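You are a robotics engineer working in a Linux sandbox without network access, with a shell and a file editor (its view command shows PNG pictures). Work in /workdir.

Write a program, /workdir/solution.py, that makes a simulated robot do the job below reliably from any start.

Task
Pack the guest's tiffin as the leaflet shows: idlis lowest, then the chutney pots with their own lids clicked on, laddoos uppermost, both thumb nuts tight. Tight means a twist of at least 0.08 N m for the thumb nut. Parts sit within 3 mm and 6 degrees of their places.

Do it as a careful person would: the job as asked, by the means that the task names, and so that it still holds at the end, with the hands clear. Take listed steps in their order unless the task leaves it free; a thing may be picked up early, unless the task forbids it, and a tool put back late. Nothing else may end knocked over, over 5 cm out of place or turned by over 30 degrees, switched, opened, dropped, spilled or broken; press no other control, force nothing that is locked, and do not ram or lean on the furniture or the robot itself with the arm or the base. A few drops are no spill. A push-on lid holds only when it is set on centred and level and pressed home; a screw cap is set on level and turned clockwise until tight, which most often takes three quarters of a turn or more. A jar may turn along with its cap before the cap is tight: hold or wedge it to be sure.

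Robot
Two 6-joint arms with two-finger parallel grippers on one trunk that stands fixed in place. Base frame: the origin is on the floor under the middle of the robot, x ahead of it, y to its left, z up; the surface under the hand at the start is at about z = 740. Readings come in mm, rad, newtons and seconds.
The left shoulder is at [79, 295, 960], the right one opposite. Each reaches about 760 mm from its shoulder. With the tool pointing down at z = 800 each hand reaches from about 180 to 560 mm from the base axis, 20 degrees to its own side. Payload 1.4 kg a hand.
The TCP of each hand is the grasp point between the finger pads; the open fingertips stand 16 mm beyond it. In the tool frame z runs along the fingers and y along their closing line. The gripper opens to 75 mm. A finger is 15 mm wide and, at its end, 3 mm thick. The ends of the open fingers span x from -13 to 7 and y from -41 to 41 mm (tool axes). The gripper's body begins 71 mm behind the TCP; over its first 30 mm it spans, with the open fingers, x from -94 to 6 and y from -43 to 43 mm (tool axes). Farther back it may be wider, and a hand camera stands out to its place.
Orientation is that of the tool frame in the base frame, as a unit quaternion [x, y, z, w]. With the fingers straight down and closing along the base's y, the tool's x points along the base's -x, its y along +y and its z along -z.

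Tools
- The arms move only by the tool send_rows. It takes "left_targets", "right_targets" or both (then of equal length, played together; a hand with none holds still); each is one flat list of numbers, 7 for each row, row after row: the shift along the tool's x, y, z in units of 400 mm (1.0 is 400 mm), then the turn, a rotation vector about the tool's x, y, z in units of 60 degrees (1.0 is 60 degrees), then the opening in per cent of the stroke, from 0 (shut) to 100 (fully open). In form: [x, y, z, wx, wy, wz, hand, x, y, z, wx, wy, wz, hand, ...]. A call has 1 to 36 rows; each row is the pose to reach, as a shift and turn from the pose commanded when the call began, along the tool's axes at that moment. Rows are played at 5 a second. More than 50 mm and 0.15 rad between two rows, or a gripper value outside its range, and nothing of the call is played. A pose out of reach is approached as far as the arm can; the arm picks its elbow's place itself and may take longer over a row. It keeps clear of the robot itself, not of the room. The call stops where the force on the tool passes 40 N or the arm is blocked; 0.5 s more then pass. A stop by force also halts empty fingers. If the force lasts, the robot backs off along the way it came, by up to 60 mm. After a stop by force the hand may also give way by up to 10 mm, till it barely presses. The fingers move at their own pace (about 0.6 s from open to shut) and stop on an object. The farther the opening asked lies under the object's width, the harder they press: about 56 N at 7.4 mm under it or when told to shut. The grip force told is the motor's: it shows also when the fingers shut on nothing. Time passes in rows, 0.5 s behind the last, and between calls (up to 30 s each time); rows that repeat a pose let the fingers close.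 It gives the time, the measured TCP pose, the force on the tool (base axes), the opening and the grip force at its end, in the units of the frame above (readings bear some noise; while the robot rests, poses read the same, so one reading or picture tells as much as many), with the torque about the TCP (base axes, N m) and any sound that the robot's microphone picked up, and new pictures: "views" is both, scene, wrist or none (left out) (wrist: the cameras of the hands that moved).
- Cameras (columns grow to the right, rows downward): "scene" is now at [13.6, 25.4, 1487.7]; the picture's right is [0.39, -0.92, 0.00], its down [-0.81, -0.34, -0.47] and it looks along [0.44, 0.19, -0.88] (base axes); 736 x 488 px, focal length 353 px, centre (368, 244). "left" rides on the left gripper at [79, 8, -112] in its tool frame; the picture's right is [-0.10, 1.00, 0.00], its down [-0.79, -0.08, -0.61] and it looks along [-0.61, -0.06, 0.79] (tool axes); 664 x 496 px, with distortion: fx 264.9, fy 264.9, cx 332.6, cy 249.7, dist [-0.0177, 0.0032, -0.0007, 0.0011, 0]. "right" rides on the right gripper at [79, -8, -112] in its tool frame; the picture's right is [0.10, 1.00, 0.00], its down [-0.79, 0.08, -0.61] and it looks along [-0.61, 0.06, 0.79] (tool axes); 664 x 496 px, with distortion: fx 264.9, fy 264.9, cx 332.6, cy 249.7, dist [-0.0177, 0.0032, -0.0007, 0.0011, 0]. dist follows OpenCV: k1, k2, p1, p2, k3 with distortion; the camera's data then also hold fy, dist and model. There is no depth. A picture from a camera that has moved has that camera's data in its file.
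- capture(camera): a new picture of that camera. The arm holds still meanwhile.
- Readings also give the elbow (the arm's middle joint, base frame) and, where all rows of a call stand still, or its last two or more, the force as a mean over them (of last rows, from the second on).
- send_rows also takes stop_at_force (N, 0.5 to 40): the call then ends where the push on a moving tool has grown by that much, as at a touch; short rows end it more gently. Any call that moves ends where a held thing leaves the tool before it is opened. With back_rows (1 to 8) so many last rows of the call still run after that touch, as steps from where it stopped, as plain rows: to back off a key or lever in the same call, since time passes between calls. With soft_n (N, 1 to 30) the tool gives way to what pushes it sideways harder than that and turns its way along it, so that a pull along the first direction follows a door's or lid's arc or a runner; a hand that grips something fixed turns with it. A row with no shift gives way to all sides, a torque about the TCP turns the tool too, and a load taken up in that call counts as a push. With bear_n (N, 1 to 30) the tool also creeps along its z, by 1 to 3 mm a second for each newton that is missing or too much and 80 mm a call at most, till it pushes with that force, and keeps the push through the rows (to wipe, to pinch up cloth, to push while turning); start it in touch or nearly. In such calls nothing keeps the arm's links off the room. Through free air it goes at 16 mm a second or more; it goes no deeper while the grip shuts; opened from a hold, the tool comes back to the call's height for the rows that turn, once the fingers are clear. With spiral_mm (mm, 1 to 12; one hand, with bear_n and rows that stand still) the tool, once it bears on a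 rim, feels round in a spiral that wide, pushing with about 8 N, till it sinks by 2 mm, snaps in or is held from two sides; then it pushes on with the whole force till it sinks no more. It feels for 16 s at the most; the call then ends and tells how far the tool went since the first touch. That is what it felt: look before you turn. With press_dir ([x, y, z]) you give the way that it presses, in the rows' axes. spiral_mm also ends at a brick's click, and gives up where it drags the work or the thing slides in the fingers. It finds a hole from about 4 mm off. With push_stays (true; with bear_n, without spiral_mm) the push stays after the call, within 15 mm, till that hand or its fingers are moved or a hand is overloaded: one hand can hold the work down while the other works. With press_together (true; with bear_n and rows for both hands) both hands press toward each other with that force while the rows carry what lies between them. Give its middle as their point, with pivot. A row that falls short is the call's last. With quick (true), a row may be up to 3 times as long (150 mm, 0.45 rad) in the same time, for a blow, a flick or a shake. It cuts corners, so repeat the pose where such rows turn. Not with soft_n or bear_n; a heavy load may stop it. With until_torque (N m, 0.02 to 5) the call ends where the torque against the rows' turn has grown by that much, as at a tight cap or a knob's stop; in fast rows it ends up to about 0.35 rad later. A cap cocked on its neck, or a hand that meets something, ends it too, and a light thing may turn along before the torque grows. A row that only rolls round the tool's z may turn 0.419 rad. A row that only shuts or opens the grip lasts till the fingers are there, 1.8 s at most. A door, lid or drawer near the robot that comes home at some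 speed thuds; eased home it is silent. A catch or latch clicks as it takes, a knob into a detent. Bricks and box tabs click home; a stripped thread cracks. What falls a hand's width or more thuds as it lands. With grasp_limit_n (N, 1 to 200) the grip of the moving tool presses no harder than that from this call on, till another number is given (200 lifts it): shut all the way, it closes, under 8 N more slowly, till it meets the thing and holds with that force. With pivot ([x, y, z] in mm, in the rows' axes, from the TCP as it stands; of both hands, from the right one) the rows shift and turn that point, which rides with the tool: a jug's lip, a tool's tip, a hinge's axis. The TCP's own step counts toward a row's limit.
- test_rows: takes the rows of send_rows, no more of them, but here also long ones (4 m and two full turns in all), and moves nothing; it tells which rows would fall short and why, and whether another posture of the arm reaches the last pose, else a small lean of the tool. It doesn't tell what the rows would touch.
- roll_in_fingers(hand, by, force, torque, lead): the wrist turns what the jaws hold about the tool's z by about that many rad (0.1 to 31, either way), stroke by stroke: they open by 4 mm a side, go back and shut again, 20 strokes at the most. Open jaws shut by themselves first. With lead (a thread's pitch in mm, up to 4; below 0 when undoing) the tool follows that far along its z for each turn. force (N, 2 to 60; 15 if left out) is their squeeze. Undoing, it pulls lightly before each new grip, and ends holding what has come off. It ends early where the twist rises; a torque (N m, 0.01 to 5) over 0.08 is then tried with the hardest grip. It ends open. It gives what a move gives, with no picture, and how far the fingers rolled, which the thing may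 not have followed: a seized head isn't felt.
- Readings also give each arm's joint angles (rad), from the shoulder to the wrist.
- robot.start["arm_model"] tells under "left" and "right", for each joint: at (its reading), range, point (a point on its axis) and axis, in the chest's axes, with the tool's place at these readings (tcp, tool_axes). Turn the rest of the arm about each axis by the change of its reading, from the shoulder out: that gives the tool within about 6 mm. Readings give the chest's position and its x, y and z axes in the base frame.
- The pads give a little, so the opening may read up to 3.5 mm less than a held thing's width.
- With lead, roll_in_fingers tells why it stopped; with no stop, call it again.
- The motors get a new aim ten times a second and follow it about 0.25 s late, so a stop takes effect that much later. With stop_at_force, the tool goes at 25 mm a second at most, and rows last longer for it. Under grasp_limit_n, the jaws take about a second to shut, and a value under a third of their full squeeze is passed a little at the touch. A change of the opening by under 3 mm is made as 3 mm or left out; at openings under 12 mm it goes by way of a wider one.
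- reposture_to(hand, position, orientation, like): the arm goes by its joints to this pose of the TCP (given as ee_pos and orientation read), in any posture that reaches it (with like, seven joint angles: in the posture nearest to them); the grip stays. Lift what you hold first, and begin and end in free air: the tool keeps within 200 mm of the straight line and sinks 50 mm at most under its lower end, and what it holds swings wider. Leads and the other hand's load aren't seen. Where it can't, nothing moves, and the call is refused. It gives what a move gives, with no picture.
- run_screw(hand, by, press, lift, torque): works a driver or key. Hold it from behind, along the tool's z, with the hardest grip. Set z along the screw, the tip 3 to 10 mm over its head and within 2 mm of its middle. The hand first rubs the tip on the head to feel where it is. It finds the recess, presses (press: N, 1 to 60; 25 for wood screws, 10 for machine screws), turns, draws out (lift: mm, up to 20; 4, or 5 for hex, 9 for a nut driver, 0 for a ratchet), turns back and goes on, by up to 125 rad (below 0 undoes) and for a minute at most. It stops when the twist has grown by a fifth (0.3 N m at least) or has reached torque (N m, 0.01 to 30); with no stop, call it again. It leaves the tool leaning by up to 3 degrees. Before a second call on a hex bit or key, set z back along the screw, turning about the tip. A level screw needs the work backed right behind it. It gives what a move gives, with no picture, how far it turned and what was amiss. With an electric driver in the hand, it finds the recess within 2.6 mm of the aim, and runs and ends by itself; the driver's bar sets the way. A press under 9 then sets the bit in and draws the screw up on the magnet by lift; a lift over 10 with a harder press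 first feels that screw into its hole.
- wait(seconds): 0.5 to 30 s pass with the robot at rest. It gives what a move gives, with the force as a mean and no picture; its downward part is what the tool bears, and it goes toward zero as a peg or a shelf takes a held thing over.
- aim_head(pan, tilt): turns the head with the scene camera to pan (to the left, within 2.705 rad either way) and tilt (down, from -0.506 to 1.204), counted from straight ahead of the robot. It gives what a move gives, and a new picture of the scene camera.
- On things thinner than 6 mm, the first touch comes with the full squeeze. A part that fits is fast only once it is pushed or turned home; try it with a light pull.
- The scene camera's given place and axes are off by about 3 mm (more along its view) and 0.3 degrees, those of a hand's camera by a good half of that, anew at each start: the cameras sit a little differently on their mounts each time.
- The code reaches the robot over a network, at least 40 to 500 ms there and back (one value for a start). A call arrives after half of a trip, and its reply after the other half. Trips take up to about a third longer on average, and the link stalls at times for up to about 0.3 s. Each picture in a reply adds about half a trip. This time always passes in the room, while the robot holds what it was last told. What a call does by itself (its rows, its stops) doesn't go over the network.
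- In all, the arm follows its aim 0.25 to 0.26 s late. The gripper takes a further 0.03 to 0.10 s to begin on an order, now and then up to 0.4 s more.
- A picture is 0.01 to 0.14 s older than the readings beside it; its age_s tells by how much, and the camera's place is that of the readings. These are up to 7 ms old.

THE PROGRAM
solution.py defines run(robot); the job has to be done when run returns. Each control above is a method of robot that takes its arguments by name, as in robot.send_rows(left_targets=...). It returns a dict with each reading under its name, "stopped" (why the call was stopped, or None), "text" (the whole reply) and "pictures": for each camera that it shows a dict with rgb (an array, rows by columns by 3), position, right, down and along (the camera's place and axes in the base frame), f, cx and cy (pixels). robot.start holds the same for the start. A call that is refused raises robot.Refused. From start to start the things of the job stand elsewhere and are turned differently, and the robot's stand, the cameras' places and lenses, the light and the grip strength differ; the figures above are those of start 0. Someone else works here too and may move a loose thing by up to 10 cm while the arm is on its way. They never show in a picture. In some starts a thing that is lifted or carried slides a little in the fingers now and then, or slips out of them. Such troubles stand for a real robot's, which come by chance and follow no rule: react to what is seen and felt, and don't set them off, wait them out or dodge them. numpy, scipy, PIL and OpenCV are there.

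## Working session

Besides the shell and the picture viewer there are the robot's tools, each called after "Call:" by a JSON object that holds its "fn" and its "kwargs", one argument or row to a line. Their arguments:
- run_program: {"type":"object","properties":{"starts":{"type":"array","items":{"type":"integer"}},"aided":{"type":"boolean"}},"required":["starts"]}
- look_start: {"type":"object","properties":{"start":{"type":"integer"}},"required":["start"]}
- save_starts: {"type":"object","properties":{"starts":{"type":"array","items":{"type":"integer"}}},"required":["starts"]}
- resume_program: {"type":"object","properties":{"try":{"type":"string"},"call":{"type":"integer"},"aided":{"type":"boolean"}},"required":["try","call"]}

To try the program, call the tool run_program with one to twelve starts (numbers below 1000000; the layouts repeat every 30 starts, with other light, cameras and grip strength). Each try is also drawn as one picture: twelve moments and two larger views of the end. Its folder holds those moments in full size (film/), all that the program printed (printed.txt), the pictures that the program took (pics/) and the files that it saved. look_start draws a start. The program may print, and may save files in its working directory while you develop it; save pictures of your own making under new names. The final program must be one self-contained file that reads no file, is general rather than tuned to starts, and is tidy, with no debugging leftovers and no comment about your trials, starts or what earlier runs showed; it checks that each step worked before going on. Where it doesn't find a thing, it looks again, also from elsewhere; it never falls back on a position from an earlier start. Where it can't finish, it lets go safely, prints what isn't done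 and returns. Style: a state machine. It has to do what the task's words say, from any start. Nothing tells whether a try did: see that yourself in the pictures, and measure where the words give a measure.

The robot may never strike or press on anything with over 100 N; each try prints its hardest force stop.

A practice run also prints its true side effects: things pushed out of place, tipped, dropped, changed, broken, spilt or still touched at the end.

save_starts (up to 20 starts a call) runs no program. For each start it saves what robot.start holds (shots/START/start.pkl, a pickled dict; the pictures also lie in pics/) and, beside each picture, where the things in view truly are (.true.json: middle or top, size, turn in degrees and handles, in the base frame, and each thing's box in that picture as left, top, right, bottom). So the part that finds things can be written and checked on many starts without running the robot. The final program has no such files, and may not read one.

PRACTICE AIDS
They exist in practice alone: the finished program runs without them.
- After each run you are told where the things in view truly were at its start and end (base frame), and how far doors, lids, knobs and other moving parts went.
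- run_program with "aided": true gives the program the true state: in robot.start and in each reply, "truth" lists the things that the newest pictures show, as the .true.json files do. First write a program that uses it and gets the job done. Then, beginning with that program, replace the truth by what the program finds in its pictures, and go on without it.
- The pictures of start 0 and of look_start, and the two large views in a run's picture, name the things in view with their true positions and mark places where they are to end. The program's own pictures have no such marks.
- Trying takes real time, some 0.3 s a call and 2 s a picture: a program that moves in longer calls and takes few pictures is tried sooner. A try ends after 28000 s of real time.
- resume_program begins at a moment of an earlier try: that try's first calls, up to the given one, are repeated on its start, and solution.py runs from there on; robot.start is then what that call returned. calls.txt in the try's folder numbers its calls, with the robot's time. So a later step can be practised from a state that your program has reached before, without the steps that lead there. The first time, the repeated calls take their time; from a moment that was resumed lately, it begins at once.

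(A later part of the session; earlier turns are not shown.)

View /tmp/m.png

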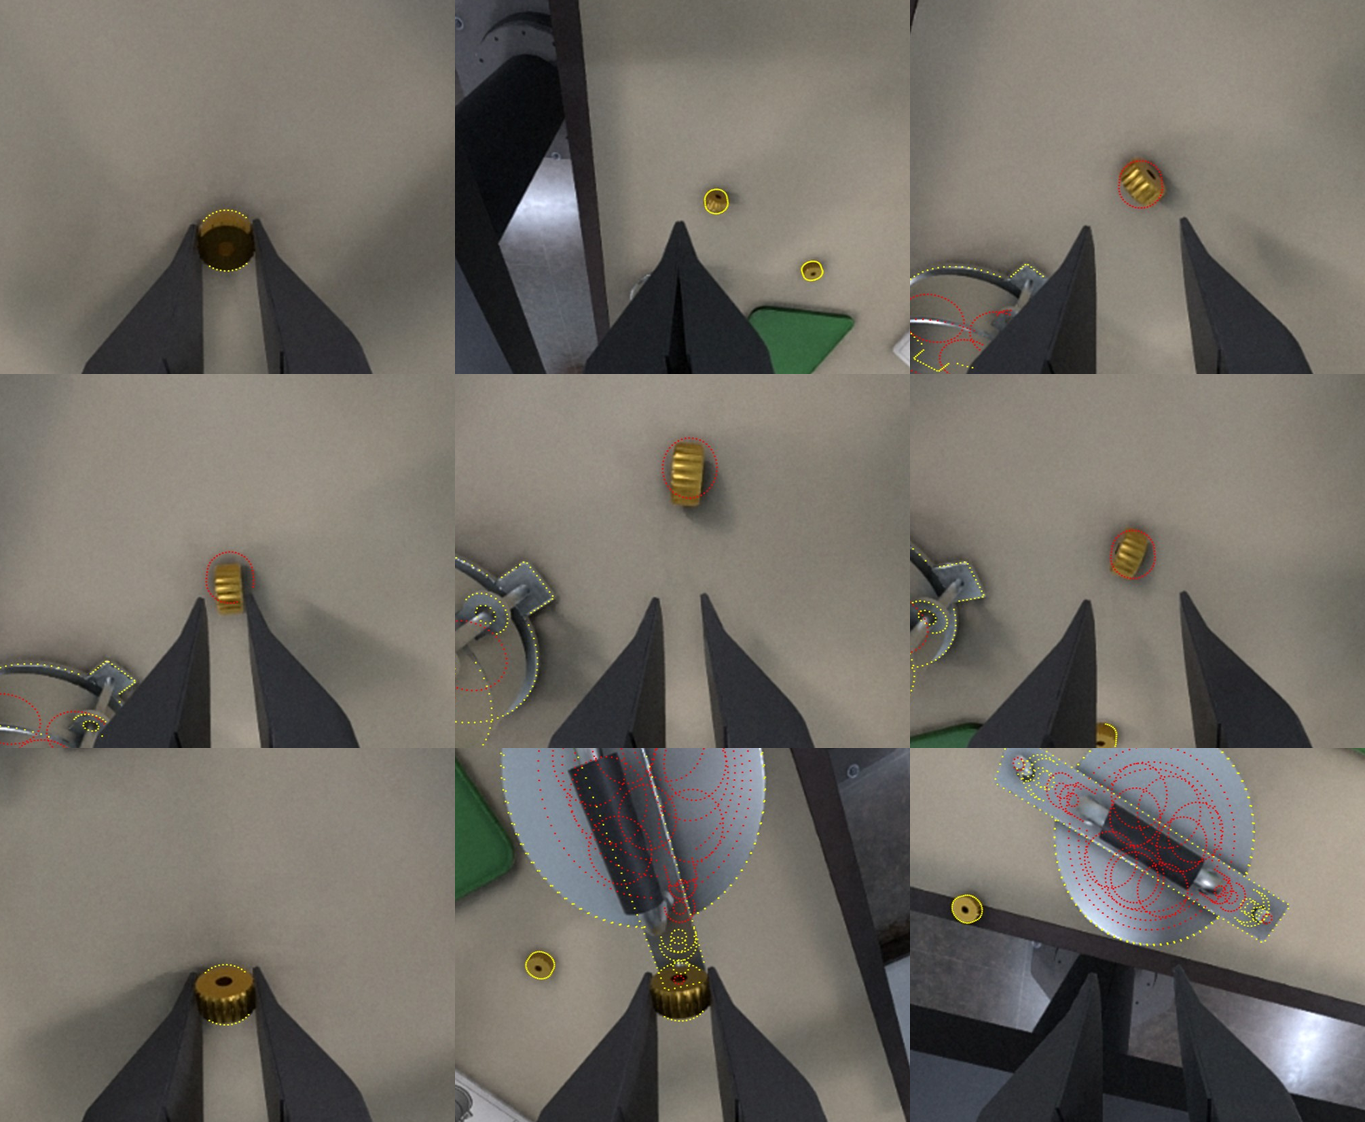

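```bash
cd /workdir; wc -l src/*.py; cat src/01_geometry.py src/03_shapes.py
```

```text
   184 src/01_geometry.py
   209 src/03_shapes.py
   330 src/04_vision.py
   183 src/05_belief.py
   448 src/06_world.py
   421 src/07_planning.py
   173 src/08_arm.py
   301 src/09_skills.py
   345 src/10_job.py
  2594 total
"""Packs a three-tier tiffin carrier in the order of its leaflet.

The program is a state machine (see Job).  Every picture refines one estimate of
where the parts are and of how far the soft arms lie from their readings; every
move is planned against that estimate, and every step is checked before the next.
Lengths are in mm and angles in rad, in the robot's base frame.
"""
import functools
import itertools
from dataclasses import dataclass, replace

import cv2
import numpy as np
from scipy.spatial.transform import Rotation

# ------------------------------------------------------------------ geometry

DEG = np.pi / 180
UP = np.array([0.0, 0.0, 1.0])
TOOL_DOWN = np.diag([-1.0, 1.0, -1.0])
SIDES = ("left", "right")
TABLE_Z = 740.0


def skew(v):
    return np.array([[0, -v[2], v[1]], [v[2], 0, -v[0]], [-v[1], v[0], 0.0]])


def rot(v):
    return cv2.Rodrigues(np.asarray(v, float))[0]


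def rotvec(R):
    return Rotation.from_matrix(R).as_rotvec()


def rot_z(angle):
    c, s = np.cos(angle), np.sin(angle)
    return np.array([[c, -s, 0], [s, c, 0], [0, 0, 1.0]])


def pose(R, p):
    T = np.eye(4)
    T[:3, :3], T[:3, 3] = R, p
    return T


def inverse(T):
    return pose(T[:3, :3].T, -T[:3, :3].T @ T[:3, 3])


def carry(T, points):
    return np.asarray(points, float) @ T[:3, :3].T + T[:3, 3]


def shifted(T, shift):
    return pose(T[:3, :3], T[:3, 3] + shift)


def nudged(T, twist):
    """T turned about its own origin by twist[:3] and shifted by twist[3:], in the outer axes."""
    return pose(rot(twist[:3]) @ T[:3, :3], T[:3, 3] + twist[3:])


def twist_between(A, B):
    return np.r_[rotvec(B[:3, :3] @ A[:3, :3].T), B[:3, 3] - A[:3, 3]]


def blend(A, B, share):
    return nudged(A, share * twist_between(A, B))


def wrap(angle, period=2 * np.pi):
    return (angle + period / 2) % period - period / 2


def heading(angle):
    return np.array([np.cos(angle), np.sin(angle), 0.0])


def yaw_of(T):
    return np.arctan2(T[1, 0], T[0, 0])


def tilt_of(T):
    return np.arccos(np.clip(T[2, 2], -1, 1))


def norm(v):
    return np.linalg.norm(v, axis=-1)


def unit(v):
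    return v / (norm(v) + 1e-9)


def tool_axes(yaw, pitch=0.0):
    """Fingers down with the camera behind them, then pitched ahead about the closing line."""
    return rot_z(yaw) @ rot([0, -pitch, 0]) @ TOOL_DOWN


def lever(arm):
    """Carries a twist over to a point at the end of a rigid arm."""
    A = np.eye(6)
    A[3:, :3] = -skew(arm)
    return A


def in_axes(T):
    """Turns a twist given in the axes of T into the outer axes."""
    return np.kron(np.eye(2), T[:3, :3])


class Chain:
    """Kinematics of one arm: a swivel, three parallel hinges and a wrist of two crossing axes."""

    MOVING = [0, 1, 3, 4, 5, 6]

    def __init__(self, start, side):
        model = start["arm_model"][side]
        chest = pose(np.array(start["chest axes"], float).T, start["chest position"])
        self.at = np.array(model["at"])[self.MOVING]
        self.limits = np.array(model["range"])[self.MOVING]
        self.points = carry(chest, np.array(model["point"])[self.MOVING])
        axes = np.array(model["axis"])[self.MOVING] @ chest[:3, :3].T
        self.axes = axes / norm(axes)[:, None]
        R = Rotation.from_matrix(np.array(model["tool_axes"]).T).as_matrix()
        self.tool = chest @ pose(R, model["tcp"])
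        self.base = self.points[0]
        self.wrist = self.points[5] + self.axes[5] * (self.axes[5] @ (self.points[4] - self.points[5]))

    def frames(self, q):
        """The tool's pose, and a point on each joint's axis with its direction."""
        R, p = np.eye(3), np.zeros(3)
        points, axes = np.empty((6, 3)), np.empty((6, 3))
        for j, turn in enumerate(q - self.at):
            points[j], axes[j] = R @ self.points[j] + p, R @ self.axes[j]
            R = R @ rot(self.axes[j] * turn)
            p = points[j] - R @ self.points[j]
        return pose(R, p) @ self.tool, points, axes

    def forward(self, q):
        return self.frames(q)[0]

    def angles(self, poses):
        """Swivel, shoulder, elbow, pitch, sweep and roll for tool poses, counted from arbitrary zeros."""
        moved = poses @ inverse(self.tool)
        R = moved[..., :3, :3]
        wrist = R @ self.wrist + moved[..., :3, 3] - self.base
        spindle, mark = R @ self.axes[5], R @ self.axes[4]
        swivel = np.arctan2(wrist[..., 1], wrist[..., 0])
        out = np.stack([np.cos(swivel), np.sin(swivel), 0 * swivel], axis=-1)
        across = np.cross(UP, out)
        sweep = np.cross(across, spindle)
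        sweep /= norm(sweep)[..., None] + 1e-9

        def flat(v, along):
            return np.sum(v * along, axis=-1) + 1j * v[..., 2]

        rest = np.cross(self.axes[1], UP)
        shoulder, elbow, hinge, end, pointer = flat(np.array(
            [*(self.points[1:4] - self.base), self.wrist - self.base, self.axes[4]]), rest)
        pitch = flat(sweep, out) / pointer
        span = flat(wrist, out) - pitch * (end - hinge) - shoulder
        upper, lower = abs(elbow - shoulder), abs(hinge - elbow)
        with np.errstate(invalid="ignore"):
            bend = np.arccos((abs(span) ** 2 - upper ** 2 - lower ** 2) / (2 * upper * lower))
        lift = np.angle(span) + np.arctan2(lower * np.sin(bend), upper + lower * np.cos(bend))
        roll = np.arctan2(np.sum(np.cross(sweep, mark) * spindle, axis=-1), np.sum(sweep * mark, axis=-1))
        return np.stack([swivel * self.axes[0, 2], -lift, bend, lift - bend - np.angle(pitch),
                         np.arccos(np.clip(np.sum(across * spindle, axis=-1), -1, 1)), roll], axis=-1)

    def solve(self, poses):
        """Joint angles for any array of tool poses; not a number where the arm is too short."""
        middle = self.limits.mean(axis=1)
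        return middle + wrap(self.angles(poses) - self.angles(self.tool) + self.at - middle)

    def leeway(self, q):
        """How far joint angles stay from the ends of their ranges and from a stretched elbow."""
        room = np.minimum(q - self.limits[:, 0], self.limits[:, 1] - q).min(axis=-1)
        bend = q[..., 2] - self.at[2] + self.angles(self.tool)[2]
        return np.nan_to_num(np.minimum(room, (bend - 0.25) / 2), nan=-1.0)


# ------------------------------------------------------------------ the parts
# A part's origin is the middle of its foot; its x axis runs through its holes.

ROD_X, ROD_RADIUS, ROD_TOP = 64.1, 3.0, 165.5
PLATE_RADIUS, PLATE_TOP = 54.7, 4.7
TIN_RADIUS, TIN_TOP, EAR_TOP = 52.3, 45.9, 37.5
EAR_RADIUS, HOLE_RADIUS = 9.4, 4.1
LID_TOP, KNOB_RADIUS, KNOB_TOP = 9.1, 11.0, 25.0
STRIP_TOP, GRIP_Z, GRIP_RADIUS = 4.0, 36.0, 7.0
# Heights at which a part comes to rest, above the foot of the one that bears it.
TIN_SEAT, TIN_PITCH, TIN_FLOOR, CAP_SEAT = 5.4, 40.0, 3.6, 21.5
NUT_SEAT = TIN_SEAT + 3 * TIN_PITCH + KNOB_TOP + STRIP_TOP
NUT_SINKS, LEAD = 4.2, 1.0      # onto its rod before the thread takes, and with each turn
NUT_TURNS = (ROD_TOP - NUT_SINKS - NUT_SEAT) / LEAD
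TRAY_Z = TABLE_Z + 4.0
IDLI_RING, POT_RING, LADDOO_RING = 26.0, 23.0, 26.5     # of their places, from the middle of a tin


def arc(x, z, radius, start=0.0, stop=2 * np.pi, spacing=2.0, inward=False):
    """Points, outward normals and tangents (three columns each) of a level arc about (x, 0, z)."""
    count = max(3, int(abs(stop - start) * radius / spacing))
    angles = start + (stop - start) * (np.arange(count) + 0.5) / count
    out = np.c_[np.cos(angles), np.sin(angles), np.zeros(count)]
    return np.c_[out * radius + [x, 0, z], -out if inward else out, np.cross(UP, out)]


def edges(corners, spacing, facing=UP):
    """The same for straight edges that have the part on their left when seen from `facing`."""
    rows = []
    for a, b in itertools.pairwise(np.array(corners, float)):
        count, along = max(2, int(norm(b - a) / spacing)), (b - a) / norm(b - a)
        points = a + np.outer((np.arange(count) + 0.5) / count, b - a)
        rows.append(np.c_[points, np.tile(np.r_[np.cross(along, facing), along], (count, 1))])
    return np.vstack(rows)


def both_ends(*pieces):
    half = np.vstack(pieces)
    return np.vstack([half, half * np.tile([-1, -1, 1], 3)])


def eared_disc(z, ear_z):
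    return both_ends(arc(0, z, TIN_RADIUS, 13 * DEG, 167 * DEG, 4.0),
                     arc(ROD_X, ear_z, EAR_RADIUS, -110 * DEG, 110 * DEG),
                     arc(ROD_X, ear_z, HOLE_RADIUS, inward=True))


def turned(profile):
    """Points all over a solid of revolution, from (radius, height) pairs."""
    return np.vstack([arc(0, z, radius, spacing=radius / 8)[:, :3] for radius, z in profile])


def drum(radius, low, high, x=0.0, bore=-1e3, rounding=0.0):
    """An upright solid, hollow from `bore` in, of which the parts' bulk is made up."""
    return x, bore, radius, low, high, rounding


def drum_pair(radius, low, high, x=ROD_X):
    return [drum(radius, low, high, x), drum(radius, low, high, -x)]


def skin_of(drums, margin=0.0):
    """Points all over the walls of such solids."""
    return np.vstack([arc(x, z, radius + margin, spacing=min(8.0, radius))[:, :3] for x, _, radius, low, high, _ in drums
                      for z in np.linspace(low, high, 2 + int((high - low) / 12))])


@dataclass(eq=False)
class Kind:
    name: str
    colour: str
    count: int = 1
    face: float = 0.0             # height at which its outline is looked for
    drums: list = None
    outline: np.ndarray = None    # flat parts: the top face's edge
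    skin: np.ndarray = None       # round parts: points of the surface
    floor: float = TABLE_Z        # where its foot lies at first

    @property
    def radius(self):
        return max(abs(x) + radius for x, _, radius, *_ in self.drums)

    @property
    def food(self):
        return self.floor == TRAY_Z

    @property
    def height(self):
        return max(high for *_, high, _ in self.drums)

    def bulk(self):
        return skin_of(self.drums)

    def in_shade(self):
        """How it looks inside a tin, where an upright wall is too dark to show, and white shows only by its hue."""
        *_, radius, _, top, rounding = self.drums[0]
        if self.colour == "white":
            return replace(self, colour="ivory")
        return self if rounding or self.skin is None else replace(self, outline=arc(0, top, radius, spacing=2.5))


FRAME = Kind("frame", "steel", 1, PLATE_TOP,
             [drum(PLATE_RADIUS, 0, PLATE_TOP), *drum_pair(13, 0, PLATE_TOP), *drum_pair(ROD_RADIUS, 0, ROD_TOP)],
             outline=both_ends(arc(0, PLATE_TOP, PLATE_RADIUS, 15 * DEG, 165 * DEG, 4.0),
                               edges([(x, y, PLATE_TOP) for x, y in ((57, -11.3), (74.6, -11.3), (74.6, 11.3), (57, 11.3))], 2.5)))
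TIN = Kind("tin", "steel", 3, TIN_TOP,
           [drum(TIN_RADIUS, 0, TIN_TOP, bore=TIN_RADIUS - 3), *drum_pair(EAR_RADIUS, EAR_TOP - 3, EAR_TOP)],
           outline=eared_disc(TIN_TOP, EAR_TOP))
LID = Kind("lid", "steel", 1, LID_TOP,
           [drum(TIN_RADIUS, 0, LID_TOP), drum(KNOB_RADIUS, 0, KNOB_TOP), *drum_pair(EAR_RADIUS, 0, LID_TOP)],
           outline=eared_disc(LID_TOP, LID_TOP))
HANDLE = Kind("handle", "steel", 1, STRIP_TOP,
              [*(drum(GRIP_RADIUS, 0, GRIP_Z + GRIP_RADIUS, x) for x in range(-16, 17, 8)),
               *drum_pair(4, 0, GRIP_Z + 3, 26), *drum_pair(4, 0, GRIP_Z, 32),
               *(drum(12, 0, STRIP_TOP, x) for x in range(-65, 66, 13))],
              outline=both_ends(edges([(x, y, STRIP_TOP) for x, y in ((-75, -11), (75, -11), (75, 11))], 3.0),
                                arc(ROD_X, STRIP_TOP, 3.8, inward=True)))
IDLI = Kind("idli", "white", 3, 10.0, [drum(20, 0, 20, rounding=9)], floor=TRAY_Z,
            skin=turned([(5 + 15 * np.cos(a), 10 + 10 * np.sin(a)) for a in np.arange(-60, 76, 15) * DEG]))
LADDOO = Kind("laddoo", "orange", 4, 17.0, [drum(16.5, 0, 31, rounding=12)], floor=TRAY_Z,
              skin=turned([(15.8 * np.cos(a), 15.2 + 16 * np.sin(a)) for a in np.arange(-4, 76, 13) * DEG]))
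NUT = Kind("thumb nut", "brass", 2, 7.0, [drum(12, 0, 12)],
           skin=turned([(11.3, 0.3), (11.7, 1.4), (11.7, 10.6), (11.2, 11.7)]))
POTS = [Kind(name, colour, 1, 15.0, [drum(18, 0, 28)], skin=turned([(17.2, 1.4), (18.0, 28)]))
        for name, colour in (("green pot", "olive"), ("red pot", "salmon"))]
CAPS = [Kind(colour + " pot lid", colour, 1, 6.0, [drum(20, 0, 10)], skin=turned([(20.0, 0), (20.0, 10)]))
        for colour in ("green", "red")]
KINDS = [FRAME, TIN, LID, HANDLE, IDLI, LADDOO, NUT, *POTS, *CAPS]
CLOSED = {pot: Kind("closed " + pot.name, cap.colour, 1, CAP_SEAT + cap.face,
                    [drum(cap.radius, CAP_SEAT, CAP_SEAT + cap.height), *pot.drums], skin=cap.skin + CAP_SEAT * UP)
          for pot, cap in zip(POTS, CAPS)}
# From as near as in the hand, a tin's rim shows best by its inner edge.
HELD_TIN = replace(TIN, outline=both_ends(arc(0, 46.3, 49.2, 0, np.pi, 4.0, inward=True),
                                          arc(64.4, EAR_TOP, 9.6, -110 * DEG, 110 * DEG),
                                          arc(64.4, EAR_TOP, 4.25, inward=True)))

# ------------------------------------------------------------------ the hand (tool axes)

STROKE, FINGER_X, FINGER_END = 75.0, 6.3, 15.6
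SHUT_TIP = np.array([1.0, 0.0, FINGER_END])
GRIPPER_MIDDLE = np.array([-35.0, 0.0, -100.0])
# Sections through a finger: z, x of its back edge, thickness.
FINGER = np.array([[FINGER_END, -4.7, 2.6], [0, -19, 5.5], [-11, -29, 7.6], [-20, -37.5, 11],
                   [-36, -54, 17], [-47, -90, 22], [-62, -92, 22]])
# Boxes of the left gripper's body, its motor, the wrist, the camera and its stalk: low and high corner.
HAND_BOXES = np.array([[[-94, -44.5, -101], [6, 44.5, -62]], [[-74, -30, -160], [-14, 30, -101]],
                       [[-84, -40, -280], [2, 40, -160]], [[68, -7, -139], [103, 23, -101]],
                       [[-14, 0, -132], [68, 15, -115]]], float)
PALM = np.array([[-92, -44.5, -62], [6, 44.5, -49]], float)
FOREARM_RADIUS, WRIST_MOTOR_RADIUS = 42.0, 29.5
# The outline that the wrist camera sees of a fully open finger.
FINGER_OUTLINE = edges([(-37.5, 38.7, -20.7), (-28.6, 38.1, -10.6), (-19.1, 37.5, 0.1), (-12.1, 37.3, 7.3),
                        (-4.7, 37.3, 15.5), (5.6, 37.3, 15.5), (6.3, 39.8, 15.6), (6.1, 41.3, 8.3),
                        (6.1, 42.8, -0.1), (6.2, 44.8, -11.2), (6.4, 48.3, -20.5)], 2.5, np.array([-0.6, 0.25, 0.76]))
FINGERS = Kind("fingers", "dark", outline=np.vstack([FINGER_OUTLINE, FINGER_OUTLINE * np.tile([1, -1, 1], 3)]))


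def finger_section(z, width):
    """Corners of the cut at z through the finger on the +y side."""
    back, thickness = (np.interp(-z, -FINGER[:, 0], column) for column in FINGER.T[1:])
    return np.array([[back, width / 2, z], [FINGER_X, width / 2, z],
                     [FINGER_X, width / 2 + thickness, z], [back, width / 2 + thickness, z]])


def along_loop(corners, spacing):
    return edges([*corners, corners[0]], spacing)[:, :3]


@functools.cache
def hand_points(width):
    """Points all over the hand, closest together at the fingertips."""
    cuts = [finger_section(z, width) for z in (FINGER_END, 11, 6, 0, -6, -12, -19, -26, -33, -40, -47, -55)]
    finger = np.vstack([*cuts, *(along_loop(cut, 8.0) for cut in cuts)])
    points = [finger, finger * [1, -1, 1]]
    for (low, high), spacing in zip(HAND_BOXES, (9, 12, 25, 9, 10)):
        grid = np.stack(np.meshgrid(*(np.linspace(a, b, int((b - a) / spacing) + 2) for a, b in zip(low, high))), -1)
        points.append(grid[np.any((grid == low) | (grid == high), axis=-1)])
    return np.vstack(points)


class Shape:
    """An arm's bulk: its hand at one opening, and what that holds."""

    def __init__(self, hand, width, load=None):
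        self.chain, self.width = hand.chain, width
        self.mirror = np.array([1, 1 if hand.side == "left" else -1, 1])
        self.points = hand_points(round(width)) * self.mirror
        if load is not None:
            self.points = np.vstack([self.points, carry(load.local, load.kind.bulk)])

    def distances(self, tool, points):
        """The distances of points in the room from the solid hand, wrist and forearm."""
        local = carry(inverse(tool), points) * self.mirror
        x, y, z = local.T
        back, thickness = (np.interp(-z, -FINGER[:, 0], column) for column in FINGER.T[1:])
        y = np.abs(y) - self.width / 2
        finger = np.maximum([back - x, -y, z - FINGER_END], [x - FINGER_X, y - thickness, FINGER[-1, 0] - z]).T
        beyond = np.array([finger] + [np.maximum(low - local, local - high) for low, high in (*HAND_BOXES, PALM)])
        least = (norm(np.maximum(beyond, 0)) + np.minimum(beyond.max(axis=-1), 0)).min(axis=0)
        if tool[2, 3] - 240 * tool[2, 2] < points[:, 2].max() + 130 and np.isfinite(q := self.chain.solve(tool)).all():
            _, joints, axes = self.chain.frames(q)
            for start, end, radius in ((joints[2], joints[3], FOREARM_RADIUS),
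                                       (joints[4], joints[4] + 35 * axes[4], WRIST_MOTOR_RADIUS)):
                least = np.minimum(least, norm(points - np.linspace(start, end, 12)[:, None]).min(axis=0) - radius)
        return least
```

```bash
cd /workdir; cat src/04_vision.py src/05_belief.py
```

```text
# ------------------------------------------------------------------ pictures

# For each colour: its hue (blueness + j greenness, relative to the table) and how far that may be off.
HUES = {"table": (0j, 0.06), "tray": (0.2 + 0.57j, 0.13), "steel": (0.29 - 0.03j, 0.11), "white": (0.14 - 0.02j, 0.07),
        "orange": (-1.02 + 0.13j, 0.1), "brass": (-0.6 + 0.17j, 0.09), "salmon": (-0.66 - 0.25j, 0.07),
        "red": (-1.02 - 0.59j, 0.11), "olive": (-0.03 + 0.43j, 0.09), "green": (0.3 + 0.6j, 0.09),
        "ivory": (0.14 - 0.02j, 0.07)}
# The weights of red, green and blue that make its edges stand out, and that of an edge of any sort.
EDGES = {"dark": (-0.1, -0.1, -0.1, 0), "steel": (-1, 0, 1, 0.1), "white": (0, 0, 0, 0.3), "ivory": (3.7, 0.18, -3.34, 0),
         "orange": (0.4, 0, -0.4, 0.1), "brass": (0.5, 0, -0.5, 0.1),
         "salmon": (0.6, -0.6, 0, 0.18), "red": (0.6, -0.6, 0, 0.18),
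         "olive": (-0.35, 0.7, -0.35, 0.18), "green": (-0.35, 0.7, -0.35, 0.18)}


def sample(image, uv):
    """Bilinear values of an image at points of any array shape."""
    flat = np.asarray(uv, np.float32).reshape(-1, 2)
    padded = np.resize(flat, (-(-len(flat) // 512), 512, 2))
    values = cv2.remap(image, padded, None, cv2.INTER_LINEAR, borderMode=cv2.BORDER_REPLICATE)
    return values.reshape(-1, *image.shape[2:])[:len(flat)].reshape(uv.shape[:-1] + image.shape[2:])


def step_up(values, low, high):
    return np.clip((values - low) / (high - low), 0, 1)


class Picture:
    """One picture with its lens, its colours relative to the table's, and what the hand hides."""

    def __init__(self, data, white=None):
        self.rgb = np.asarray(data["rgb"], np.float32)
        self.focal = np.array([data["f"], data.get("fy", data["f"])], float)
        self.middle = np.array([data["cx"], data["cy"]], float)
        self.lens = np.array(data.get("dist", np.zeros(5)), float)
        axes = Rotation.from_matrix(np.c_[data["right"], data["down"], data["along"]])
        self.given = pose(axes.as_matrix(), data["position"])
        self.size = np.array(self.rgb.shape[1::-1])
        self.hidden = np.zeros(self.rgb.shape[:2], np.uint8)
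        self.white = self.table_colour() if white is None else white
        self.colours = cv2.GaussianBlur(self.rgb, (0, 0), 0.7) / self.white.astype(np.float32)
        self.light = self.colours.mean(axis=2)

    def project(self, points):
        """Pixels of points given in the camera's axes."""
        depth = np.maximum(points[..., 2], 0.3 * norm(points))
        x, y = points[..., 0] / depth, points[..., 1] / depth
        k1, k2, p1, p2, k3 = self.lens
        r2 = x * x + y * y
        gain = 1 + r2 * (k1 + r2 * (k2 + r2 * k3))
        bent = np.stack([x * gain + 2 * p1 * x * y + p2 * (r2 + 2 * x * x),
                         y * gain + 2 * p2 * x * y + p1 * (r2 + 2 * y * y)], axis=-1)
        return bent * self.focal + self.middle

    def shows(self, uv):
        inside = np.all((uv > 3) & (uv < self.size - 4), axis=-1)
        return inside & (sample(self.hidden, uv) == 0)

    def hide(self, points, margin=4):
        """Marks the convex body around these points (camera axes) as hiding what is behind it."""
        hull = cv2.convexHull(np.round(self.project(points)).astype(np.int32))
        cv2.fillConvexPoly(self.hidden, hull, 255)
        cv2.polylines(self.hidden, [hull], True, 255, 2 * margin + 1)

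    def hide_hand(self, tool, width):
        """Marks what the hand hides, given the tool's pose in the camera's axes."""
        for upper, lower in itertools.pairwise(FINGER[:, 0]):
            for side in (1, -1):
                slab = np.vstack([finger_section(upper, width), finger_section(lower, width)])
                self.hide(carry(tool, slab * [1, side, 1]), 2)
        self.hide(carry(tool, list(itertools.product(*HAND_BOXES[0].T))))

    def table_colour(self):
        """The commonest colour where the table must be, scaled so that the table's light is 100."""
        x, y = np.meshgrid(np.arange(300, 700, 8.0), np.arange(-450, 550, 8.0))
        uv = self.project(carry(inverse(self.given), np.c_[x.ravel(), y.ravel(), np.full(x.size, TABLE_Z)]))
        seen = sample(cv2.GaussianBlur(self.rgb, (0, 0), 1.5), uv[self.shows(uv)])
        seen = seen[(seen.mean(axis=1) > 45) & (seen.max(axis=1) < 250)]
        hues = seen / seen.mean(axis=1, keepdims=True)
        hue, light = np.array([1.02, 1.03, 0.95]), 100.0
        for reach in (0.12, 0.08, 0.05, 0.04, 0.04):
            near = norm(hues - hue) < reach
            if near.sum() > 20:
                hue, light = np.median(hues[near], axis=0), np.median(seen[near].mean(axis=1))
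        return hue * light / 100


def contrast(colour, inside, outside):
    """How well a part of this colour shows where its edge runs between these two."""
    *weights, plain = EDGES[colour]
    return np.maximum((inside - outside) @ np.array(weights, np.float32), plain * norm(inside - outside))


def likeness(colours, colour):
    """How far colours (relative to the table's) belong to a class, from 0 to 1."""
    r, g, b = np.moveaxis(colours, -1, 0)
    light = (r + g + b) / 3 + 3
    if colour == "dark":
        return step_up(light, 62, 48) * step_up(b - r, -6, 0)
    hue, (own, tolerance) = ((b - r) + 1j * (g - (r + b) / 2)) / light, HUES[colour]
    if abs(own) < 0.4:
        return step_up(np.abs(hue - own), 2 * tolerance, tolerance) * step_up(light, *((40, 60) if own else (8, 20)))
    off = (hue - own) * abs(own) / own      # sheen pales a strong colour more than it shifts it
    return step_up(np.hypot(0.4 * off.real, off.imag), 2 * tolerance, tolerance) * step_up(light, 8, 20)


def silhouette(picture, skin, placed):
    """Points of a convex body's edge as seen (part axes), their pixels and the outward normals there."""
    uv = picture.project(carry(placed, skin))
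    corners = cv2.convexHull(uv.astype(np.float32), returnPoints=False)[:, 0]
    corners = np.r_[corners, corners[0]]
    length = np.r_[0, np.cumsum(norm(np.diff(uv[corners], axis=0)))]
    stations = np.linspace(0, length[-1], 48, endpoint=False)
    points = np.stack([np.interp(stations, length, column) for column in skin[corners].T], axis=1)
    uv = picture.project(carry(placed, points))
    across = (np.roll(uv, -1, axis=0) - np.roll(uv, 1, axis=0))[:, ::-1] * [1, -1]
    across *= (np.sign(np.sum(across * (uv - uv.mean(axis=0)), axis=1)) / (norm(across) + 1e-9))[:, None]
    return points, uv, across


def contour(picture, kind, placed):
    """The same for any part: a flat one is known by the outline of its top face."""
    if kind.outline is None:
        return silhouette(picture, kind.skin, placed)
    points, normals, along = np.hsplit(kind.outline, 3)
    uv, ahead, out = (picture.project(carry(placed, p)) for p in (points, points + 0.2 * along, points + 0.2 * normals))
    across = (ahead - uv)[:, ::-1] * [1, -1]
    across *= (np.sign(np.sum(across * (out - uv), axis=1)) / (norm(across) + 1e-9))[:, None]
    return points, uv, across


def find_edges(picture, colour, uv, normals, reach):
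    """For each contour point, the offset along its normal at which the colour ends, and if it is clear."""
    offsets = np.arange(-reach - 1, reach + 1.1, 0.5)
    line = uv[:, None] + offsets[:, None] * normals[:, None]
    aside = normals[:, None, ::-1] * [1, -1]
    profile = sum(sample(picture.colours, line + k * aside) for k in (-1, 0, 1)) / 3
    drop = contrast(colour, profile[:, :-2], profile[:, 2:])
    offsets = offsets[1:-1]
    peaks = (drop[:, 1:-1] >= drop[:, :-2]) & (drop[:, 1:-1] >= drop[:, 2:])
    best = 1 + np.argmax(peaks * drop[:, 1:-1] * np.exp(-0.5 * (offsets[1:-1] / reach) ** 2), axis=1)
    rows = np.arange(len(uv))
    before, top, after = drop[rows, best - 1], drop[rows, best], drop[rows, best + 1]
    found = offsets[best] + 0.25 * np.clip((after - before) / (2 * top - before - after + 1e-6), -1, 1)
    return found, peaks[rows, best - 1] & (top > 0.6 + 0.02 * sample(picture.light, uv))


@dataclass
class Sighting:
    """A part's pose in a camera's axes.  For a twist t away from it the misfit is root @ t - pull."""
    kind: Kind
    placed: np.ndarray
    root: np.ndarray
    pull: np.ndarray
    seen: float         # share of the contour that was in view
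    support: float      # share of that which the picture bears out
    fill: float         # how well the colour inside suits
    ends: float         # the support of its ears alone, which tell how it is turned; 0.5 if none show


def in_view(picture, kind, placed, visible):
    """The part of a contour that a picture shows, and what share that is."""
    points, uv, normals = contour(picture, kind, placed)
    shown = picture.shows(uv) & picture.shows(uv + 3 * normals)
    if visible is not None:
        shown &= visible(carry(placed, points))
    return points[shown], uv[shown], normals[shown], shown.mean()


def seek(picture, contours, origin, slack, tries=300):
    """The twist about `origin`, of covariance `slack`, that lays contours best on the edges of their colours.

    Each contour is a colour, points in the camera's axes and their normals in the picture.
    """
    chance = np.random.default_rng(0)
    firmness, middle, scatter = np.linalg.inv(slack), np.zeros(6), slack
    for count in (3 * tries, tries, tries, tries, tries):
        twists = np.vstack([middle, chance.multivariate_normal(middle, scatter, count, method="eigh")])
        turns = Rotation.from_rotvec(twists[:, :3]).as_matrix().transpose(0, 2, 1)
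        drops = []
        for colour, points, normals in contours:
            uv = picture.project((points - origin) @ turns + origin + twists[:, None, 3:])
            span = np.clip(0.3 * norm(uv.std(axis=0)).mean(), 1.5, 5.0) * normals
            drop = contrast(colour, sample(picture.colours, uv - span), sample(picture.colours, uv + span))
            drops.append(np.clip(drop / (sample(picture.light, uv) + 20), -0.12, 0.12) * picture.shows(uv))
        score = np.hstack(drops).mean(axis=1) / 0.12 - 0.006 * np.sum(twists @ firmness * twists, axis=1)
        best = twists[np.argsort(-score)[:12]]
        middle, scatter = best[0], (best - best[0]).T @ (best - best[0]) / 12 + 0.1 * scatter
    return middle


def fit(picture, kind, guess, slack, visible=None):
    """Fits a part's contour to a picture, starting from its pose `guess` in the camera's axes.

    slack is the covariance of that guess as a twist; visible tells which points nothing hides.
    """
    if guess[2, 3] < 40:
        return None
    points, uv, normals, seen = in_view(picture, kind, guess, visible)
    if len(points) < 12:
        return None
    some = slice(None, None, 1 + len(points) // 50)
    start = seek(picture, [(kind.colour, carry(guess, points[some]), normals[some])], guess[:3, 3], slack, 150)
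    placed, firmness = nudged(guess, start), np.linalg.inv(slack)
    for window, tolerance in ((4, 3.0), (3, 2.0), (2, 1.4), (2, 1.2)):
        points, uv, normals, seen = in_view(picture, kind, placed, visible)
        if len(points) < 12:
            return None
        offsets, clear = find_edges(picture, kind.colour, uv, normals, window)
        at = carry(placed, points)
        slopes = np.stack([np.sum((picture.project(at + 0.1 * e) - uv) * normals, axis=1) / 0.1
                           for e in np.eye(3)], axis=1)
        turns = np.cross(at - placed[:3, 3], slopes)
        if kind.skin is not None:
            turns -= np.outer(turns @ placed[:3, 2], placed[:3, 2])
        J = np.c_[turns, slopes, np.ones(len(at))]
        prior = np.pad(firmness, (0, 1))
        prior[6, 6] = 1 / 0.3 ** 2
        back = np.r_[twist_between(placed, guess), 0]
        step = np.zeros(7)
        for limit in (2 * tolerance, 1.4 * tolerance, tolerance):
            weights = clear * np.clip(1 - ((offsets - J @ step) / limit) ** 2, 0, 1) ** 2 / 0.5 ** 2
            step = np.linalg.solve(J.T @ (J * weights[:, None]) + prior, J.T @ (weights * offsets) + prior @ back)
        placed = nudged(placed, step[:6])
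    misfit = offsets - J[:, :6] @ step[:6] - np.clip(step[6], -0.5, 0.5)
    good = clear & (np.abs(misfit) < 0.9)
    if good.sum() < 10:
        return None
    # Errors that all points share (blur, a slightly wrong model) bound what a contour can tell.
    shared = np.c_[0.3 * J[:, 6], 0.15 * normals, 0.5 * DEG * J[:, :3], 0.15 * J[:, 3:6]]
    root_weights = np.sqrt(weights)[:, None]
    A, B = np.c_[J[:, :6], offsets - J[:, :6] @ step[:6]] * root_weights, shared * root_weights
    normal = A.T @ A - A.T @ B @ np.linalg.solve(B.T @ B + np.eye(B.shape[1]), B.T @ A)
    values, vectors = np.linalg.eigh(normal[:6, :6])
    keep = values > 1e-3
    root = (vectors[:, keep] * np.sqrt(values[keep])).T
    pull = vectors[:, keep].T @ normal[:6, 6] / np.sqrt(values[keep])
    depths = [2, 6 * picture.focal[0] / placed[2, 3]] if kind in POTS else [2]      # a pot's wall is too dark to tell by
    fill = max(likeness(sample(picture.colours, uv - depth * normals), kind.colour).mean() for depth in depths)
    ends = good[np.abs(points[:, 0]) > PLATE_RADIUS + 1]
    return Sighting(kind, placed, root, pull, seen, good.mean(), fill, ends.mean() if len(ends) > 11 else 0.5)


# The table's plan, in square cells.
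CELL = 2.5
PLAN = np.dstack(np.meshgrid(np.arange(140, 860, CELL), np.arange(-600, 820, CELL), indexing="ij"))


def cells(xy):
    """Column and row in the plan."""
    return (xy - PLAN[0, 0])[..., ::-1] / CELL


def plan_view(picture, lens, z):
    """The picture's colours laid out on a level plane, and where that is in view."""
    uv = picture.project(carry(inverse(lens), np.dstack([PLAN, np.full(PLAN.shape[:2], z)])))
    return sample(picture.colours, uv), picture.shows(uv)


def square(size):
    return np.ones((2 * int(size / CELL / 2) + 1,) * 2, np.uint8)


def footprint(kind, placed, xy, margin=0.0):
    """Which of these places a part covers, seen from above."""
    return np.any([norm(xy - carry(placed, [x, 0, 0])[:2]) < radius + margin for x, _, radius, *_ in kind.drums], axis=0)


@functools.cache
def stencil(kind, yaw):
    """Weighs the inside of a part's edge against its surroundings."""
    span = CELL * np.arange(-int(kind.radius / CELL) - 7, int(kind.radius / CELL) + 8)
    xy, placed = np.dstack(np.meshgrid(span, span, indexing="ij")), pose(rot_z(yaw), np.zeros(3))
    inner, outer = (footprint(kind, placed, xy, high) & ~footprint(kind, placed, xy, low)
                    for low, high in ((-12, -1.5), (4, 11)))
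    return (inner / inner.sum() - outer / outer.sum()).astype(np.float32)


def candidates(picture, lens, kind, floor):
    """Poses on a level at which a picture looks like a kind of part, best first."""
    colours, shown = plan_view(picture, lens, floor + kind.face)
    like = np.where(shown, likeness(colours, kind.colour), 0.25).astype(np.float32)
    yaws = np.arange(0, 180, 10) * DEG if kind.skin is None else [0.0]
    scores = np.array([cv2.filter2D(like, -1, stencil(kind, yaw)) for yaw in yaws])
    best = scores.max(axis=0) * shown * (norm(PLAN - lens[:2, 3]) < 1.8 * (lens[2, 3] - floor)) * (PLAN[..., 0] > 160)
    for _ in range(kind.count + 5):
        at = np.unravel_index(np.argmax(best), best.shape)
        if best[at] < 0.35:
            return
        yield pose(rot_z(yaws[np.argmax(scores[:, at[0], at[1]])]), [*PLAN[at], floor])
        cv2.circle(best, (int(at[1]), int(at[0])), int((15 + kind.radius) / CELL), 0, -1)


def ring_around(picture, kind, placed):
    _, uv, normals = silhouette(picture, kind.skin if kind.outline is None else kind.outline[:, :3], placed)
    return uv + (2 + 5 * picture.focal[0] / placed[2, 3]) * normals


def floor_under(picture, sighting):
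    """The height of what a sighted part lies on."""
    around = sample(picture.colours, ring_around(picture, sighting.kind, sighting.placed))
    return TRAY_Z if likeness(around, "tray").mean() > (0.2 if sighting.kind.food else 0.7) else TABLE_Z


def lies_free(picture, kind, placed):
    """How far a part at this pose has table or tray all round it, from 0 to 1."""
    ring = ring_around(picture, kind, placed)
    around = sample(picture.colours, ring)
    ground = np.max([likeness(around, "table"), likeness(around, "tray"), 0.7 * likeness(around, "dark")], axis=0)
    return np.where(picture.shows(ring), ground * (1 - likeness(around, kind.colour)), 0.6).mean()


def hinted(picture, kind, placed):
    """Whether a round part's colour is where it should be, even if its edges are too faint to tell."""
    uv = contour(picture, kind, placed)[1]
    uv = 0.7 * uv + 0.3 * uv.mean(axis=0)
    return np.sum(picture.shows(uv) * (likeness(sample(picture.colours, uv), kind.colour) - 0.5)) > 0


def merit(picture, sighting):
    """How sure it is, from 0 to 1, that a sighting shows a loose part of its kind."""
    kind, placed = sighting.kind, sighting.placed
    sure = sighting.support * step_up(sighting.fill, 0.1, 0.6) * step_up(lies_free(picture, kind, placed), 0.35, 0.7)
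    if kind in (FRAME, LID):
        points = np.vstack([arc(0, kind.face + 2, radius, spacing=radius / 2)[:, :3] for radius in (4, 40)])
        middle, rest = np.split(sample(picture.light, picture.project(carry(placed, points))), 2)
        knob = step_up(np.median(middle) / (np.median(rest) + 1), 0.9, 0.7)
        sure *= min(1.0, 1.15 * knob) if kind is LID else 1 - knob
    return sure * step_up(sighting.seen, 0.45, 0.8)
# ------------------------------------------------------------------ estimation

class Belief:
    """A Kalman filter's joint covariance.  The estimates themselves live in their owners."""

    def __init__(self):
        self.P = np.zeros((0, 0))
        self.owners = []

    def enrol(self, owner, sigmas):
        start = len(self.P)
        owner.slot = slice(start, start + len(sigmas))
        self.P = np.pad(self.P, (0, len(sigmas)))
        self.owners.append(owner)
        self.loosen(owner, sigmas)

    def loosen(self, owner, sigmas):
        self.P[owner.slot, owner.slot] += np.diag(np.square(sigmas))

    def fade(self, owner, kept, sigmas):
        """Keeps only a share of what is known about an error that wanders."""
        self.P[owner.slot] *= kept
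        self.P[:, owner.slot] *= kept
        self.loosen(owner, np.sqrt(1 - kept ** 2) * np.asarray(sigmas))

    def redefine(self, owner, slopes):
        """Makes an owner's error the given linear function of all errors."""
        self.P[owner.slot] = slopes @ self.P
        self.P[:, owner.slot] = self.P @ slopes.T

    def surprises(self, measures):
        """For each measure (slopes, misfit), how badly it agrees with the belief and all the others."""
        H, misfit = np.vstack([m[0] for m in measures]), np.concatenate([m[1] for m in measures])
        weight = np.linalg.inv(H @ self.P @ H.T + np.eye(len(H)))
        pull, ends = weight @ misfit, np.cumsum([0] + [len(m[1]) for m in measures])
        return [pull[a:b] @ np.linalg.solve(weight[a:b, a:b], pull[a:b]) for a, b in zip(ends, ends[1:])]

    def update(self, measure):
        """Takes in a measurement of unit noise; measure() gives its slopes and misfit as things stand."""
        taken = np.zeros(len(self.P))
        for _ in range(3):
            H, misfit = measure()
            gain = np.linalg.solve(H @ self.P @ H.T + np.eye(len(H)), H @ self.P).T
            step = gain @ (misfit + H @ taken) - taken
            for owner in self.owners:
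                owner.correct(step[owner.slot])
            taken += step
            if np.abs(step).max() < 0.5:
                break
        self.P -= gain @ H @ self.P
        self.P = (self.P + self.P.T) / 2


def spread(tilt, yaw, side, height):
    """Standard deviations of a twist, from degrees and mm."""
    return np.array([tilt * DEG, tilt * DEG, yaw * DEG, side, side, height])


class Body:
    """A rigid body whose pose on its parent (or in the room) is uncertain."""

    def __init__(self, belief, parent, local, sigmas):
        self.belief, self.parent, self.local = belief, parent, local
        belief.enrol(self, sigmas)

    def correct(self, step):
        self.local = nudged(self.local, step)

    def pose(self):
        return self.local if self.parent is None else self.parent.pose() @ self.local

    def slopes(self):
        """How this body's twist in the room depends on all errors."""
        if self.parent is None:
            J, axes = np.zeros((6, len(self.belief.P))), np.eye(6)
        else:
            above = self.parent.pose()
            J, axes = lever(above[:3, :3] @ self.local[:3, 3]) @ self.parent.slopes(), in_axes(above)
        J[:, self.slot] += axes
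        return J

    def seen_from(self, other):
        """This body's pose in the axes of another, and the slopes of that."""
        mine = self.pose()
        if other is None:
            return mine, self.slopes()
        theirs = other.pose()
        J = self.slopes() - lever(mine[:3, 3] - theirs[:3, 3]) @ other.slopes()
        return inverse(theirs) @ mine, in_axes(theirs).T @ J

    def doubt(self, other=None):
        """Standard deviations of this body's twist in the axes of another."""
        J = self.seen_from(other)[1]
        return np.sqrt(np.sum(J @ self.belief.P * J, axis=1))

    def pass_to(self, parent, sigmas):
        """Rides on another parent from now on; the change may have shifted it."""
        self.local, J = self.seen_from(parent)
        self.parent = parent
        self.belief.redefine(self, J)
        self.belief.loosen(self, sigmas)

    def reset(self, parent, local, sigmas):
        self.parent, self.local = parent, local
        self.belief.fade(self, 0.0, sigmas)

    def loosen(self, sigmas, pivot):
        """Allows for a turn about a point (parent's axes), and for a shift."""
        root = lever(self.local[:3, 3] - pivot) * sigmas
        self.belief.P[self.slot, self.slot] += root @ root.T


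class Linkage:
    """Tells where an arm's tool truly is: its joints are off their zeros, sag and have play.

    The errors are six joint offsets, the sag of three joints, the swivel's play, and the base's lean and shift.
    """

    PLAY = 0.12 * DEG
    WRIST_LEVER = 250.0     # the readings make up for most of the way that the wrist strays
    USUAL = np.r_[np.array([0, 0, 0, 0, 0, 0, 0.38, 0.95, 0, 0.1, 0, -0.7]) * DEG, 0, 0, 1]
    SIGMAS = np.r_[np.array([0.35, 0.4, 0.4, 2.8, 2.1, 2.4, 0.12, 0.3, 0.4, 0.03, 0.2, 0.4]) * DEG, 3.5, 4.0, 2.0]

    def __init__(self, belief, chain):
        self.belief, self.chain = belief, chain
        self.errors = self.USUAL
        self.q, self.reading, self.flank, self.memo = chain.at, chain.tool, 0.0, None
        belief.enrol(self, self.SIGMAS)

    def correct(self, step):
        self.errors, self.memo = self.errors + step, None

    def read(self, q, reading):
        swing = self.chain.angles(reading)[0] - self.chain.angles(self.reading)[0]
        self.flank = np.clip(self.flank - swing / self.PLAY, -1, 1)
        self.q, self.reading, self.memo = q, reading, None

    def bent(self, q, reading):
        """The true pose for a reading, and how its twist depends on the errors."""
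        nominal, points, axes = self.chain.frames(q)
        loads = np.sum(np.cross(carry(nominal, GRIPPER_MIDDLE) - points, -UP) * axes, axis=1) / 300
        at_joints, at_base = np.zeros((2, 6, len(self.errors)))
        at_joints[:, :10] = np.c_[np.eye(6), np.diag(loads)[:, [1, 3, 4]], np.eye(6)[0] * self.flank]
        at_base[[0, 1, 3, 4, 5], 10:] = np.eye(5)
        at_joints[0, 4], at_base[3, 3] = 0.28, self.WRIST_LEVER
        true, points, axes = self.chain.frames(q + at_joints @ self.errors)
        true, base = true @ inverse(nominal) @ reading, pose(np.eye(3), self.chain.base)
        turning = np.c_[axes, np.cross(axes, true[:3, 3] - points)].T
        J = turning @ at_joints + lever(true[:3, 3] - self.chain.base) @ at_base
        return nudged(base, at_base @ self.errors) @ inverse(base) @ true, J

    def postures(self, poses):
        """For any array of true poses, the joint angles as they truly are and as they will read."""
        moved = np.array(poses)
        moved[..., :3, 3] -= self.errors[12:] + [self.WRIST_LEVER * self.errors[3], 0, 0]
        return np.array([self.chain.solve(poses), self.chain.solve(moved) - self.errors[:6]])

    def straying(self, poses):
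        """How far the elbow is off its reading there; this grows as the arm stretches out."""
        true, read = self.postures(poses)[..., 2]
        return np.nan_to_num(true - read, nan=0.4)

    def reading_for(self, true):
        """What the arm must read for its tool to be truly at this pose."""
        reading = true
        for _ in range(3):
            q = self.chain.solve(reading)
            if np.isnan(q).any():
                break
            reading = reading @ inverse(self.bent(q, reading)[0]) @ true
        return reading

    def pose(self):
        self.memo = self.memo or self.bent(self.q, self.reading)
        return self.memo[0]

    def slopes(self):
        self.pose()
        J = np.zeros((6, len(self.belief.P)))
        J[:, self.slot] = self.memo[1]
        return J
```

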